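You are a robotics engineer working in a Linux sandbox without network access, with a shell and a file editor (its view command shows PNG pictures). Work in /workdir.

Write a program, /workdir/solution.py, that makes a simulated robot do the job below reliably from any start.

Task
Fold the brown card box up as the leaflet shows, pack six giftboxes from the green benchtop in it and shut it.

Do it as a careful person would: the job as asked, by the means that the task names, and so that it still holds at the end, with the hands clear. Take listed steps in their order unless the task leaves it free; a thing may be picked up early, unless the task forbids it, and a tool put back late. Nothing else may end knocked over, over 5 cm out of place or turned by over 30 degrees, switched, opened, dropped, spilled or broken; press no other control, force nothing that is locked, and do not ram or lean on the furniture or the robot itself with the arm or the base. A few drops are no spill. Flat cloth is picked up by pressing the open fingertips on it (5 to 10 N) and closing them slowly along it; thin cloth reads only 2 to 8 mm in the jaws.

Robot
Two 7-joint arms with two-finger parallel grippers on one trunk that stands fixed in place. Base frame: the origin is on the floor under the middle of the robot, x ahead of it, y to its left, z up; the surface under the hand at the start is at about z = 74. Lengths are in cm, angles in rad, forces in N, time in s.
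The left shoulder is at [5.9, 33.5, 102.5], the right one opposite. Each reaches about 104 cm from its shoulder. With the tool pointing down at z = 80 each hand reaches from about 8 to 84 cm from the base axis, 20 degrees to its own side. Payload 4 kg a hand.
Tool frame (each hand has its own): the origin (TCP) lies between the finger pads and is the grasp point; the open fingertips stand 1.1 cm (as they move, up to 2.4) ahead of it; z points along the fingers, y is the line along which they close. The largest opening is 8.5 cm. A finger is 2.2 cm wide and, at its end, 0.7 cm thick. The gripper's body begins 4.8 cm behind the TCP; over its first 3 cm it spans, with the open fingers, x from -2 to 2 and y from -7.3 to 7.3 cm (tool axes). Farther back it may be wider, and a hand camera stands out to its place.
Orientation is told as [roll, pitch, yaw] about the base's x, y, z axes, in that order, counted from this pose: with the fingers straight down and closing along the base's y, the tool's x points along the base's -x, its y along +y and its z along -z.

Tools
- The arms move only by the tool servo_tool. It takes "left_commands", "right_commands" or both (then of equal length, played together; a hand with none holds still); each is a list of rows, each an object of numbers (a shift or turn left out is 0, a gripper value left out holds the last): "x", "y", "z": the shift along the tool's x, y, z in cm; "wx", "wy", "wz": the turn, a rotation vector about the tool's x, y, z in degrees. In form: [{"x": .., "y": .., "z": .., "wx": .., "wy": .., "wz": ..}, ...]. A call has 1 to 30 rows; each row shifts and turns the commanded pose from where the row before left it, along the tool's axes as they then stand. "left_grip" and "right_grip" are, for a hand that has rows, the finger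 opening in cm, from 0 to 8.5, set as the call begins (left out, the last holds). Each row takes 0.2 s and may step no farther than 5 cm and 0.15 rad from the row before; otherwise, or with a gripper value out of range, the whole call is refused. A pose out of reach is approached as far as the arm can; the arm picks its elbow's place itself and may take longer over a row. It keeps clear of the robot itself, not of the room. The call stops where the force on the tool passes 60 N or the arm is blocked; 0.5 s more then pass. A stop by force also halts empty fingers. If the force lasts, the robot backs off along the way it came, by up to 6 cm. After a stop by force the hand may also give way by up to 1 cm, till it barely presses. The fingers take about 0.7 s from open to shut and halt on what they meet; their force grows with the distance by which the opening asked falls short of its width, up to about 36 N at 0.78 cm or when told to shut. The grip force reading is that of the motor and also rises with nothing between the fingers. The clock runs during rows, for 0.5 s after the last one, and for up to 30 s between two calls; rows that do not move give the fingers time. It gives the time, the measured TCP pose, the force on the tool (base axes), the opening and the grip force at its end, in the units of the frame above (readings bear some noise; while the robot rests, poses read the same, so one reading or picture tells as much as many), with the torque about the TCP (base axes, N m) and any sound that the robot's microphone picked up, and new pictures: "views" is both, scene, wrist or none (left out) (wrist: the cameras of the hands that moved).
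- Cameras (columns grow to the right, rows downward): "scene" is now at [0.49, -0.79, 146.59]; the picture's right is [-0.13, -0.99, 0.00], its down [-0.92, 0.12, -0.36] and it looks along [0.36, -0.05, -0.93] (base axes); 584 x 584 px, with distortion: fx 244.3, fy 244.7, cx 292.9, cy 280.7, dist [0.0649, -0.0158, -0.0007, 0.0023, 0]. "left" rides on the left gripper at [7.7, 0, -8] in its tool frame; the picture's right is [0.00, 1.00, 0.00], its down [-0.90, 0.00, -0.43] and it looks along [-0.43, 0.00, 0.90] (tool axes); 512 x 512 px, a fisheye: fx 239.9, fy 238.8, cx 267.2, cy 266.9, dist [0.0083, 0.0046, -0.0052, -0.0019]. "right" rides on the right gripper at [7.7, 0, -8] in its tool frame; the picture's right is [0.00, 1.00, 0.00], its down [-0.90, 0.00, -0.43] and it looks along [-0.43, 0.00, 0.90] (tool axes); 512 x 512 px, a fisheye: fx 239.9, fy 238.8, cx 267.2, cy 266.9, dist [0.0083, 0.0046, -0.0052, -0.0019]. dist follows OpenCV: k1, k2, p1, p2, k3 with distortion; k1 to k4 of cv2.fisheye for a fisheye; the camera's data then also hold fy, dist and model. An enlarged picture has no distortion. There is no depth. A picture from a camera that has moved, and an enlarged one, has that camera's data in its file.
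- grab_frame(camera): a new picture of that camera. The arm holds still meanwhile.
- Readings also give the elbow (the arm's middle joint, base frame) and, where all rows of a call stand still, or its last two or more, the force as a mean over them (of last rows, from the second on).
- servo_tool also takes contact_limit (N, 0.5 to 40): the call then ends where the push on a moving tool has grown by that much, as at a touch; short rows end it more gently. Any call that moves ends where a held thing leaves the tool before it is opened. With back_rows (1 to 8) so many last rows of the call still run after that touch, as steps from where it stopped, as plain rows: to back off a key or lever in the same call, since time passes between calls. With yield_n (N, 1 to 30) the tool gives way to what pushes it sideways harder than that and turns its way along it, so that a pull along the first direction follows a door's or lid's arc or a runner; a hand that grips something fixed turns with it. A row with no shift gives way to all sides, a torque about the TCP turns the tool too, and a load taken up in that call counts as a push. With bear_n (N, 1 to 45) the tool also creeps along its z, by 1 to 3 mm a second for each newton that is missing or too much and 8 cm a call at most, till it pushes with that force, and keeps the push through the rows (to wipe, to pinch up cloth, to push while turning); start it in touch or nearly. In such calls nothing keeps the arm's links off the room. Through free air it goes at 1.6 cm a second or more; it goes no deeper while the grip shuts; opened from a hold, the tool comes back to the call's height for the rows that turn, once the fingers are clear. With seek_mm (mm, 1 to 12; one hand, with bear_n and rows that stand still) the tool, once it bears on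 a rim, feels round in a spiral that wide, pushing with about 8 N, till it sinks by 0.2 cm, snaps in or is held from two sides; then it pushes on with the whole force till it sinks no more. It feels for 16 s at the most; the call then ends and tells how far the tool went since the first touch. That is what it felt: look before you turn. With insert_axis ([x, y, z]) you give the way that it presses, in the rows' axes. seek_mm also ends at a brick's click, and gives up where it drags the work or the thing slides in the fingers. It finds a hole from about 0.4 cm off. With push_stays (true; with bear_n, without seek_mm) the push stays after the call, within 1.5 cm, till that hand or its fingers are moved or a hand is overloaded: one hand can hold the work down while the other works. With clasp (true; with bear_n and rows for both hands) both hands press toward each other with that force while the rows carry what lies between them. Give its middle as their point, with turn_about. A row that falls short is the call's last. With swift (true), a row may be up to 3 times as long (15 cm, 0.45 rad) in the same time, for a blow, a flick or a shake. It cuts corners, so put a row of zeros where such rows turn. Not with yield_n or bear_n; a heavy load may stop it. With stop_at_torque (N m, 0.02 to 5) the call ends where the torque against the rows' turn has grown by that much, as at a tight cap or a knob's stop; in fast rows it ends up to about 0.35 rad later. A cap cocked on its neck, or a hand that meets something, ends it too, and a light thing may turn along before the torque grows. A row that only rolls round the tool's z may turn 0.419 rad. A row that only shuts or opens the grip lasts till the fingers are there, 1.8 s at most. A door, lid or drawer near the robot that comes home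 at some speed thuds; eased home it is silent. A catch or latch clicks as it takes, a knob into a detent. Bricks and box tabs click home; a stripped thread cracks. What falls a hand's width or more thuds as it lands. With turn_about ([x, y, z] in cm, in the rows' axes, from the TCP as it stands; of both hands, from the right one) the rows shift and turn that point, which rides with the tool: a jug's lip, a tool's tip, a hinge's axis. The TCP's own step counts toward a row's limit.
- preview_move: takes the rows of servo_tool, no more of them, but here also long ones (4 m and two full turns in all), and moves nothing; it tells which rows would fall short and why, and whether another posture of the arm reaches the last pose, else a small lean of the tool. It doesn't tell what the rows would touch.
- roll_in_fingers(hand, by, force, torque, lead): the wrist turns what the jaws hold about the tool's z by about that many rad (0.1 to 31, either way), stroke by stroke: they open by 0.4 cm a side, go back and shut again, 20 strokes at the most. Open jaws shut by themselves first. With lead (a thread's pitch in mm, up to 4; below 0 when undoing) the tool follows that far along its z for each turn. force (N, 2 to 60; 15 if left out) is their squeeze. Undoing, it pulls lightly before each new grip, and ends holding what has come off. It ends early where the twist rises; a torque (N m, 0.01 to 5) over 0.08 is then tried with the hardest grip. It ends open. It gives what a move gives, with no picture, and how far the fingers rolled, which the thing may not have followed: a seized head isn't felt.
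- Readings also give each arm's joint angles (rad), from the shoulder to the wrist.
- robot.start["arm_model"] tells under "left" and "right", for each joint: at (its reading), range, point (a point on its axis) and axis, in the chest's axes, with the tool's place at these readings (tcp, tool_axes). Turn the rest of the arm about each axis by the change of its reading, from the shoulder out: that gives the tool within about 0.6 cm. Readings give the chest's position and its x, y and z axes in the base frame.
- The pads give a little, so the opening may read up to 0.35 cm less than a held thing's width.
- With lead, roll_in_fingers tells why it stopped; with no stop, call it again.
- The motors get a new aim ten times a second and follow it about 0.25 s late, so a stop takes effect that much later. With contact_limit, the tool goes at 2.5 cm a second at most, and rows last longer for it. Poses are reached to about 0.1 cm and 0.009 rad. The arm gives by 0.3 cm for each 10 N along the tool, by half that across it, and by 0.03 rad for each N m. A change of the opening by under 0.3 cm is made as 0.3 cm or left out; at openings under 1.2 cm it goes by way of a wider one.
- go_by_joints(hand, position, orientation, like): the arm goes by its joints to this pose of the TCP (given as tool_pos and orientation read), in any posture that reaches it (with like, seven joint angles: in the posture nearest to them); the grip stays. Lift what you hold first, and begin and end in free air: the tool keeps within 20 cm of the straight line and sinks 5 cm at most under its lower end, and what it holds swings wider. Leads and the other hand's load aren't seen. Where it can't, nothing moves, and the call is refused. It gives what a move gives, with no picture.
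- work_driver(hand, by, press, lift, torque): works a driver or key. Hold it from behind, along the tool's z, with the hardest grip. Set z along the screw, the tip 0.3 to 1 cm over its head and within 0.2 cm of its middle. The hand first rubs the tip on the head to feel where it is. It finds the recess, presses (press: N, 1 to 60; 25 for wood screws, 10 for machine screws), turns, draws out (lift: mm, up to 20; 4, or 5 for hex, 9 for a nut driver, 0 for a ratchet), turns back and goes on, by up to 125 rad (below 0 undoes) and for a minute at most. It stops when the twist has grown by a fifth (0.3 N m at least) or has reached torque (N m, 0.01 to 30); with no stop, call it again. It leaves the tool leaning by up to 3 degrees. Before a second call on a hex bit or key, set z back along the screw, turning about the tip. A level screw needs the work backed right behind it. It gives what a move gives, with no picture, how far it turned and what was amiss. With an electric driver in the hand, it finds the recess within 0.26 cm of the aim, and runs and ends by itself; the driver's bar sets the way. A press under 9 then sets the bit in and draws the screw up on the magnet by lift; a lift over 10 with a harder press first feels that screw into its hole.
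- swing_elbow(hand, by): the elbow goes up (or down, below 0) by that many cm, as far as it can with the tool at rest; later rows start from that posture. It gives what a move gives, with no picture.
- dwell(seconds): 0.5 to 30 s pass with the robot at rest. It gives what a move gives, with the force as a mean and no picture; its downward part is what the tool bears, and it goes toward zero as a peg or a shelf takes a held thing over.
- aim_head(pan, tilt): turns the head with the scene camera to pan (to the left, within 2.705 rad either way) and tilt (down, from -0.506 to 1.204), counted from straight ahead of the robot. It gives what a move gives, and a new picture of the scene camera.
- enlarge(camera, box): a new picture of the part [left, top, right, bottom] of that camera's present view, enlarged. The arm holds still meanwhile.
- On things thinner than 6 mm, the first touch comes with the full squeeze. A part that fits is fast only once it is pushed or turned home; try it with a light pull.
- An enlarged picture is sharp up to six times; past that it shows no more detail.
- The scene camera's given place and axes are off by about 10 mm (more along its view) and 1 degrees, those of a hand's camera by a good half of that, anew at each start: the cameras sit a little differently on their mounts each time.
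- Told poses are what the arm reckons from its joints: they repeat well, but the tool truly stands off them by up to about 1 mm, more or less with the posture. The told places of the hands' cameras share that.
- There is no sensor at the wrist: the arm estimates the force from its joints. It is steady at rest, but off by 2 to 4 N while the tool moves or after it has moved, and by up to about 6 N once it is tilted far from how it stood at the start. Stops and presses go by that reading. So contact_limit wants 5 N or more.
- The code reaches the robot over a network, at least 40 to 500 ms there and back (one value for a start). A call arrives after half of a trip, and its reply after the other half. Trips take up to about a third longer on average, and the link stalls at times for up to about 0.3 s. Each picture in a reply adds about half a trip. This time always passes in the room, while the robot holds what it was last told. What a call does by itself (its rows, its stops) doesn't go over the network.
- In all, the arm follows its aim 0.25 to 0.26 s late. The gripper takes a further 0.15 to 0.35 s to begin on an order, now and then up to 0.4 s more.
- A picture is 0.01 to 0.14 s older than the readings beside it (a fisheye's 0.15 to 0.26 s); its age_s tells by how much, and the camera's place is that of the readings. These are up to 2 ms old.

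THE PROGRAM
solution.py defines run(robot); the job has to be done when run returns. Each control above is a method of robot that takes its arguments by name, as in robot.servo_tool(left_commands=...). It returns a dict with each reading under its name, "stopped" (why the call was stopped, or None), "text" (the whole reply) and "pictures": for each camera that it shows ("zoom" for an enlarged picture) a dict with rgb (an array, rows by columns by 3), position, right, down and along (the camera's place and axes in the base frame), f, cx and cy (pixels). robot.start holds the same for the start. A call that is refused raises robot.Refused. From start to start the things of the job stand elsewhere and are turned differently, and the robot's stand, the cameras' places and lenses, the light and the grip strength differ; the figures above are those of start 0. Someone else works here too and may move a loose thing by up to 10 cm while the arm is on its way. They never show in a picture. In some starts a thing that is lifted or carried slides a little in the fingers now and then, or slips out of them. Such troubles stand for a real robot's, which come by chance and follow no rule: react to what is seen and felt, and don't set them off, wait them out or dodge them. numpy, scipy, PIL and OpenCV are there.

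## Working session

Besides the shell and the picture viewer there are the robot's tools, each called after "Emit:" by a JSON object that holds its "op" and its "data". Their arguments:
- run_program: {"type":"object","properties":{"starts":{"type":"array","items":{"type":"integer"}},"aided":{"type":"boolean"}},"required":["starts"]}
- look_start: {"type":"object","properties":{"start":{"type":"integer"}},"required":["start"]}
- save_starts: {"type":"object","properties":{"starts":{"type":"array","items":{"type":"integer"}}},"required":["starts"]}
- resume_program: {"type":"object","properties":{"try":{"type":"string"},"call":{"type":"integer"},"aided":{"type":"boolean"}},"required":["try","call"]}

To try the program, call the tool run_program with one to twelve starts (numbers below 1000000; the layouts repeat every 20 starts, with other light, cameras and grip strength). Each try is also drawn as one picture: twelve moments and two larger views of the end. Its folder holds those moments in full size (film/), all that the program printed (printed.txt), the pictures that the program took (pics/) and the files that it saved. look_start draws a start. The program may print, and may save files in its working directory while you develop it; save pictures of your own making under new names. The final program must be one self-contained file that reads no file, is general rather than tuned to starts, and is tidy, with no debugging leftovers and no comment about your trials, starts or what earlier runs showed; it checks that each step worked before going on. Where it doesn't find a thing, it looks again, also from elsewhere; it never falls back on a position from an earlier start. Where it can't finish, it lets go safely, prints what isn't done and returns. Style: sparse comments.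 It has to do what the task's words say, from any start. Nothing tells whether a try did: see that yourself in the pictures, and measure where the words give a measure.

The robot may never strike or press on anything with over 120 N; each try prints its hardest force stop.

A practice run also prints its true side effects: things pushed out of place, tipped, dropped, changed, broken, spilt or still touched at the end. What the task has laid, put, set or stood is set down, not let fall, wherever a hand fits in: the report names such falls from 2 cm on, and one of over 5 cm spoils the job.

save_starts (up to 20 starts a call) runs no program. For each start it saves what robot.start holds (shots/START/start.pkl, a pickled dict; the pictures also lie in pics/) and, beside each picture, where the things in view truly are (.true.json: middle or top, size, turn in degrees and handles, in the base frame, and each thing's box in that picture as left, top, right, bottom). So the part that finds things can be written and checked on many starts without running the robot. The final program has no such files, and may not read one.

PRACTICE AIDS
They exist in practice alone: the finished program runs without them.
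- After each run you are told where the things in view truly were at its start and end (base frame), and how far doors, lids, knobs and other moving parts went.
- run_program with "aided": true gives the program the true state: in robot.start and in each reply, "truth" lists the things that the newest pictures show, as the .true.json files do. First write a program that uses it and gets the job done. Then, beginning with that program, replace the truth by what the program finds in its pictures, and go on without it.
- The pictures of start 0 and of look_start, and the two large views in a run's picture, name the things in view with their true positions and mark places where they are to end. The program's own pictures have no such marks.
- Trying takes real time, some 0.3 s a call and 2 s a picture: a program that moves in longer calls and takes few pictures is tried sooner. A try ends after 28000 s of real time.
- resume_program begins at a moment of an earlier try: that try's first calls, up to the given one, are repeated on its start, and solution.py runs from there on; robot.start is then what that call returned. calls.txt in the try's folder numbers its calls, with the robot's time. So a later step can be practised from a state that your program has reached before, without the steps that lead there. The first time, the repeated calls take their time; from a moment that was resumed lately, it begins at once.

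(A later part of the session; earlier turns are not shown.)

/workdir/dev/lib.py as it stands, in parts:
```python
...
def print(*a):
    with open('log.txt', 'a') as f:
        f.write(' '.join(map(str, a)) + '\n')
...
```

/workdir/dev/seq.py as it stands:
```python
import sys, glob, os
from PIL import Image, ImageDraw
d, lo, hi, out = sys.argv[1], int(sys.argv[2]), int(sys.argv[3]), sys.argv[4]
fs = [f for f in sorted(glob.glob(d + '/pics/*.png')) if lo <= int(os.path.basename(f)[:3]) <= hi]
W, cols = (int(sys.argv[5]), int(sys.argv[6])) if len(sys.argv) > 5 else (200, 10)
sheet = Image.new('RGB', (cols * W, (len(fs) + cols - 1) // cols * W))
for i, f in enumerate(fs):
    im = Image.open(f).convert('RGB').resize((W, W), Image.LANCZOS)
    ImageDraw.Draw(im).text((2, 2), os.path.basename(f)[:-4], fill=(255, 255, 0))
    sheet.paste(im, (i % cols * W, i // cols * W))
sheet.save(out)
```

View /tmp/s205.png

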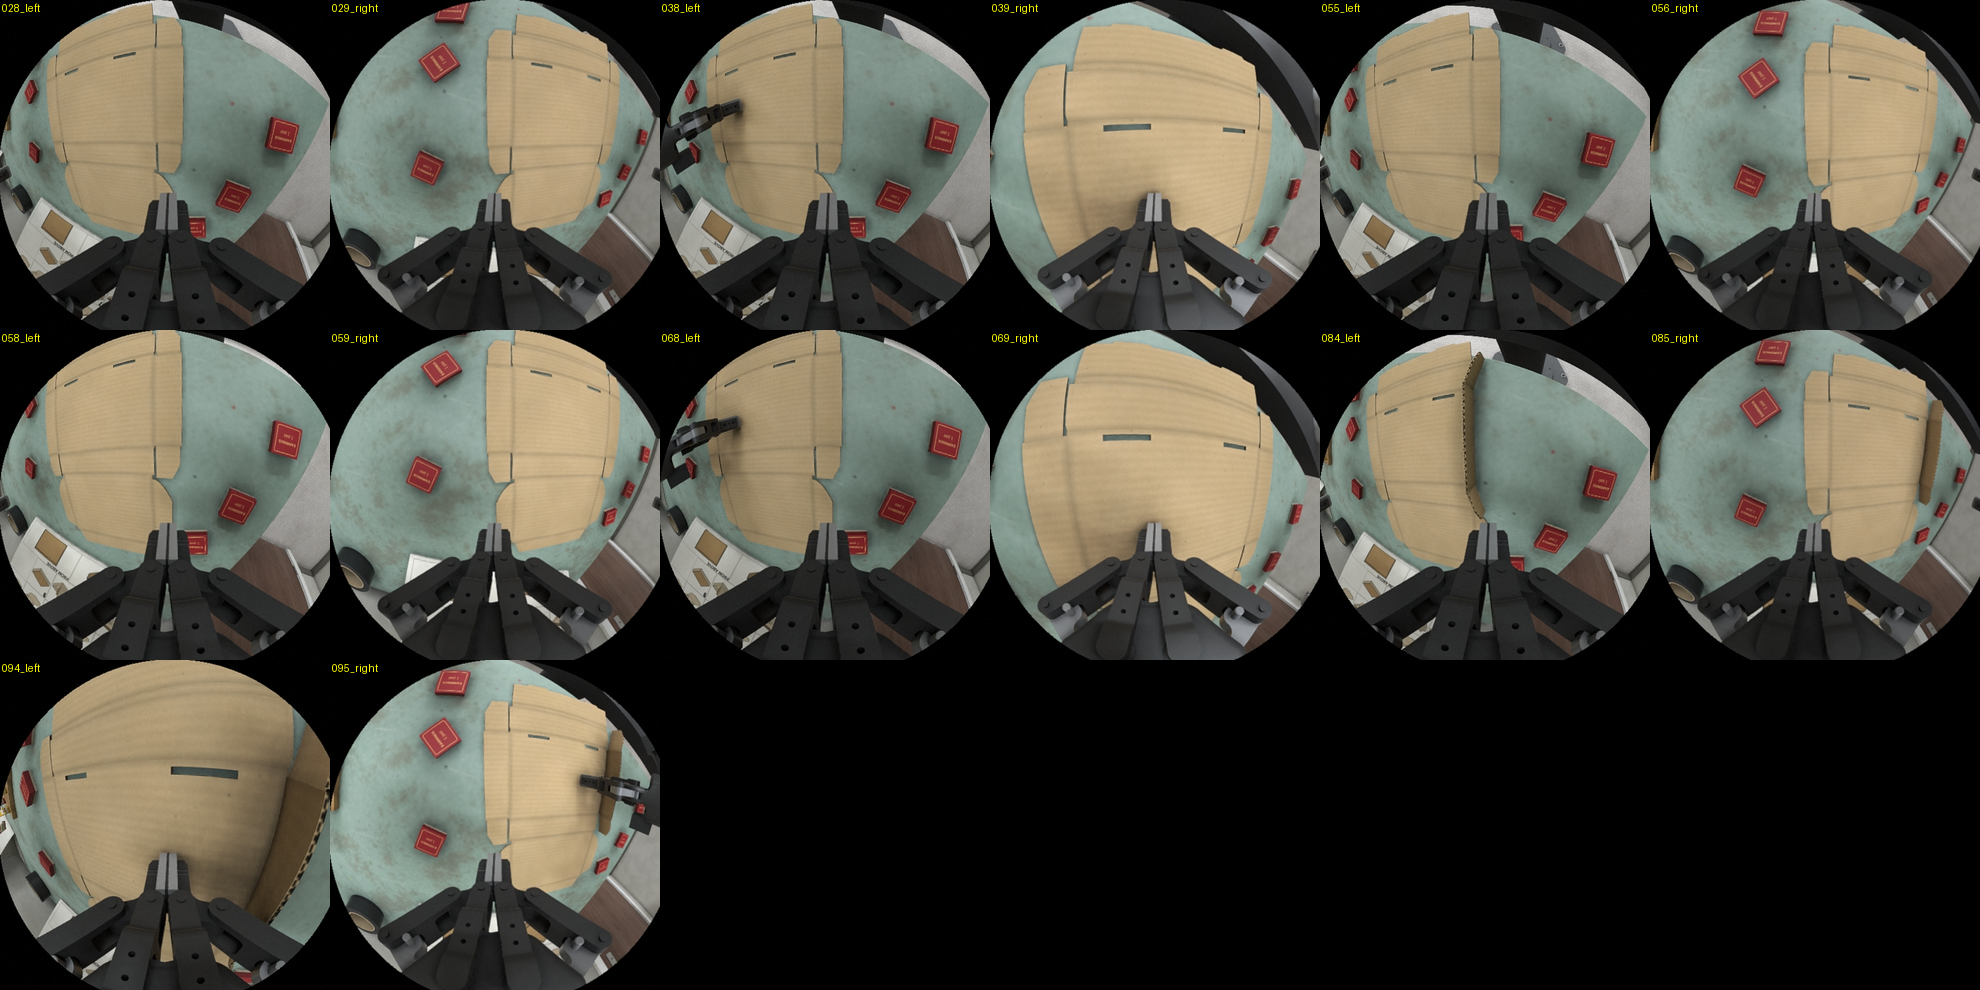

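```bash
cd /workdir && ls runs/074_start204/pics | grep left.png | cut -c1-3 | tr '\n' ' '; python3 dev/seq.py runs/074_start204 288 318 /tmp/s204.png 400 4; awk '$1>=262 && $1<=292' runs/074_start204/calls.txt | awk '{printf "%s %s %s | ", $1,$2,substr($4,1,5)}'
```

```text
000 002 006 009 028 038 055 065 082 090 107 115 131 135 150 158 186 190 201 210 224 232 246 250 258 263 276 280 287 293 298 307 311 318 325 329 336 342 347 354 360 364 372 378 381 385 412 262 609.5 servo | 263 609.7 grab_ | 264 610.1 grab_ | 265 611.2 previ | 266 613.6 servo | 267 613.8 grab_ | 268 614.2 grab_ | 269 616.0 servo | 270 618.3 servo | 271 619.8 servo | 272 621.4 servo | 273 623.9 servo | 274 624.1 grab_ | 275 624.6 grab_ | 276 625.9 servo | 277 629.0 servo | 278 631.2 servo | 279 633.5 servo | 280 633.7 grab_ | 281 634.2 grab_ | 282 635.5 previ | 283 638.2 servo | 284 638.5 grab_ | 285 638.9 grab_ | 286 640.8 servo | 287 643.1 servo | 288 644.6 servo | 289 646.2 servo | 290 648.9 servo | 291 649.1 grab_ | 292 649.5 grab_ | 
```

View /tmp/s204.png

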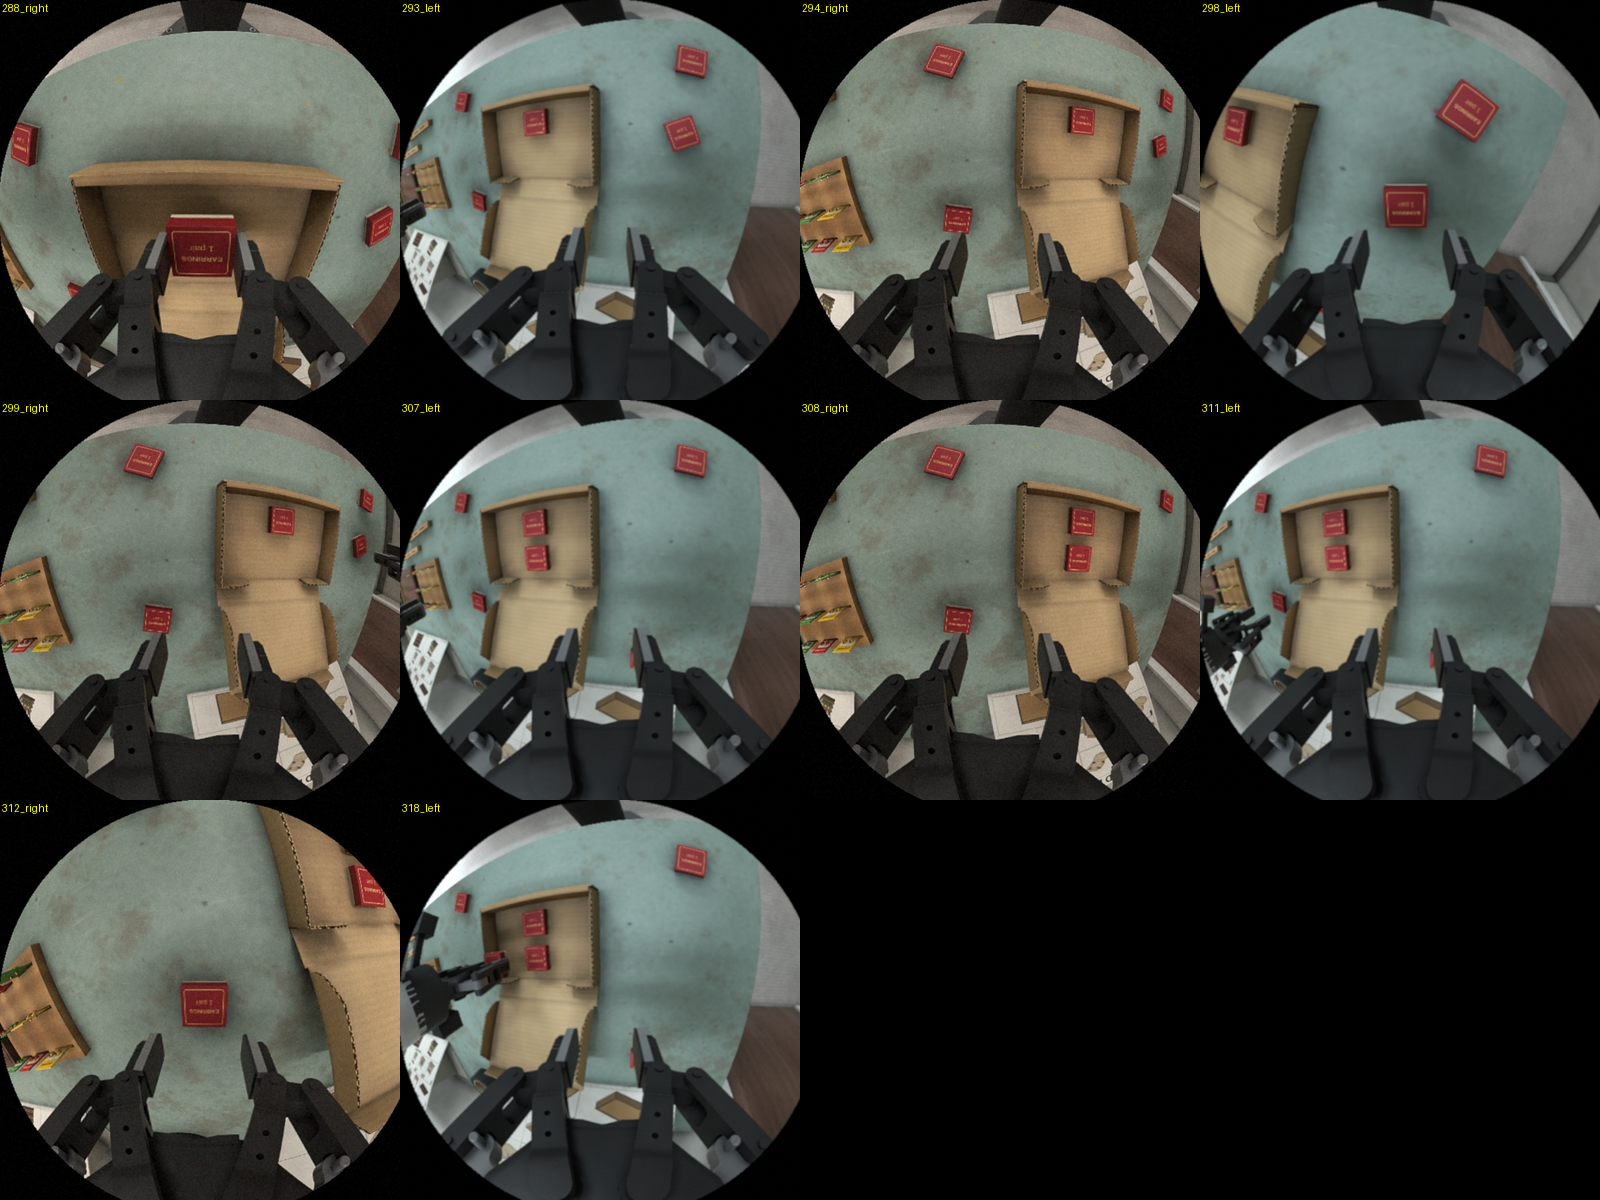

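```bash
cd /workdir && awk '$1>=243 && $1<=266' runs/074_start204/calls.txt; cmp solution.py dev/final_v2.py && cat > solution.py <<'EOF'
def run(robot):
    r = robot.start
    for k in ('left', 'right'):
        print(k, r[k + '_tool_pos'], r[k + '_force'], r[k + '_width'])
    print('stopped:', r['stopped'], '| heard:', r.get('heard'))
    robot.grab_frame(camera='left')
EOF
```

```text
243 580.2 s servo_tool
244 580.4 s grab_frame
245 580.8 s grab_frame
246 582.1 s servo_tool
247 585.6 s servo_tool
248 587.7 s servo_tool
249 590.5 s servo_tool
250 590.7 s grab_frame
251 591.1 s grab_frame
252 592.0 s preview_move
253 594.5 s servo_tool
254 594.7 s grab_frame
255 595.1 s grab_frame
256 596.5 s servo_tool
257 598.9 s servo_tool
258 600.4 s servo_tool
259 602.0 s servo_tool
260 604.8 s servo_tool
261 607.3 s servo_tool
262 609.5 s servo_tool
263 609.7 s grab_frame
264 610.1 s grab_frame
265 611.2 s preview_move
266 613.6 s servo_tool
```

Emit:
{"op": "resume_program", "data": {"try": "074_start204", "call": 260}}

```text
start 204: the program ran to its end; ended at 605 s after 1 calls; force stops 0; side effects: none; picture: runs/075_start204/film.png
truly, at the start (base frame, cm): brown card box middle [48.1, -3.3, 74.1], turned -96.0 degrees; giftbox middle [47.2, 18.7, 74.8], turned -69.0 degrees; brown card box inside top [48.2, -3.4, 74.3], turned -96.0 degrees; giftbox middle [35.0, -22.8, 74.8], turned -115.0 degrees; giftbox middle [36.6, 20.5, 74.8], turned -101.0 degrees; giftbox middle [45.9, -25.0, 74.8], turned -94.0 degrees; giftbox middle [61.3, 13.0, 74.8], turned -88.0 degrees; giftbox middle [58.4, -23.4, 74.8], turned -107.0 degrees; green earring card middle [46.9, -43.4, 77.5], turned -90.0 degrees; brown card box left front ear middle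 [40.2, 9.7, 74.1], turned to 0.0 degrees (shut 90.0, open 0.0); yellow earring card middle [52.7, -43.4, 77.5], turned -90.0 degrees; brown card box left side middle [49.4, 8.7, 74.1], turned to 0.0 degrees (shut 90.0, open 0.0); brown card box right side middle [46.7, -15.4, 74.1], turned to 0.0 degrees (shut 90.0, open 0.0); yellow earring card middle [58.5, -43.4, 77.5], turned -90.0 degrees; brown card box right back ear middle [55.7, -16.4, 74.1], turned to 0.0 degrees (shut 90.0, open 0.0); brown card box left back ear middle [58.4, 7.7, 74.1], turned to 0.0 degrees (shut 90.0, open 0.0)
truly, at the end (base frame, cm): brown card box middle [47.0, -3.4, 74.1], turned -93.0 degrees; giftbox middle [44.1, -3.3, 75.1], turned -93.0 degrees; brown card box inside top [47.2, -3.4, 74.3], turned -93.0 degrees; giftbox middle [50.0, -3.8, 75.1], turned -93.0 degrees; giftbox middle [36.6, 20.5, 74.8], turned -101.0 degrees; giftbox middle [35.0, -22.8, 74.8], turned -115.0 degrees; giftbox middle [69.1, 13.3, 74.8], turned -91.0 degrees; giftbox middle [58.4, -23.4, 74.8], turned -107.0 degrees; brown card box back wall middle [55.7, -3.9, 75.4], turned to 38.0 degrees (shut 90.0, open 0.0); brown card box right back ear middle [53.4, -11.7, 76.1], turned to 88.7 degrees (shut 90.0, open 0.0); brown card box wall top middle [40.2, -2.9, 78.0], turned to 92.7 degrees (shut 90.0, open 0.0); brown card box left back ear middle [54.4, 4.1, 76.1], turned to 87.8 degrees (shut 90.0, open 0.0); brown card box inner wall middle [40.6, -3.0, 76.1], turned to 86.3 degrees (shut 90.0, open 0.0); brown card box front wall middle [39.9, -2.9, 76.1], turned to 89.2 degrees (shut 90.0, open 0.0); brown card box right side middle [46.4, -13.5, 76.1], turned to 89.9 degrees (shut 90.0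, open 0.0); brown card box left side middle [47.7, 6.8, 76.1], turned to 90.5 degrees (shut 90.0, open 0.0)
truly, parts that move: brown card box left front ear turns from 90 (shut) to 0 (open) degrees: 0 at the start, -46.6 to 153.6 on the way, 89.5 at the end; brown card box left side turns from 90 (shut) to 0 (open) degrees: 0 at the start, 0 to 150.9 on the way, 90.5 at the end; brown card box right side turns from 90 (shut) to 0 (open) degrees: 0 at the start, 0 to 151.2 on the way, 89.9 at the end; brown card box right back ear turns from 90 (shut) to 0 (open) degrees: 0 at the start, -47.7 to 153.3 on the way, 88.7 at the end; brown card box left back ear turns from 90 (shut) to 0 (open) degrees: 0 at the start, -46.5 to 152 on the way, 87.8 at the end; brown card box left lid wing turns from 90 (shut) to 0 (open) degrees: 0 at the start, 0 to 158.9 on the way, 94.5 at the end; brown card box right lid wing turns from 90 (shut) to 0 (open) degrees: 0 at the start, 0 to 160.1 on the way, 95.3 at the end; brown card box back wall turns from 90 (shut) to 0 (open) degrees: -0 at the start, -0.5 to 43.2 on the way, 38 at the end
left [49.96, -3.59, 81.48] [-1.5, 1.0, -2.8] 3.89
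right [52.15, -19.15, 93.19] [0.1, 0.8, 0.5] 4.81
stopped: stopped in row 11 (left hand): the held thing left the tool; the commanded pose is now the measured one | heard: None
```

```bash
cd /workdir && cp dev/final_v2.py solution.py && cmp solution.py runs/074_start200/solution.py && echo restored
```

```text
restored
```

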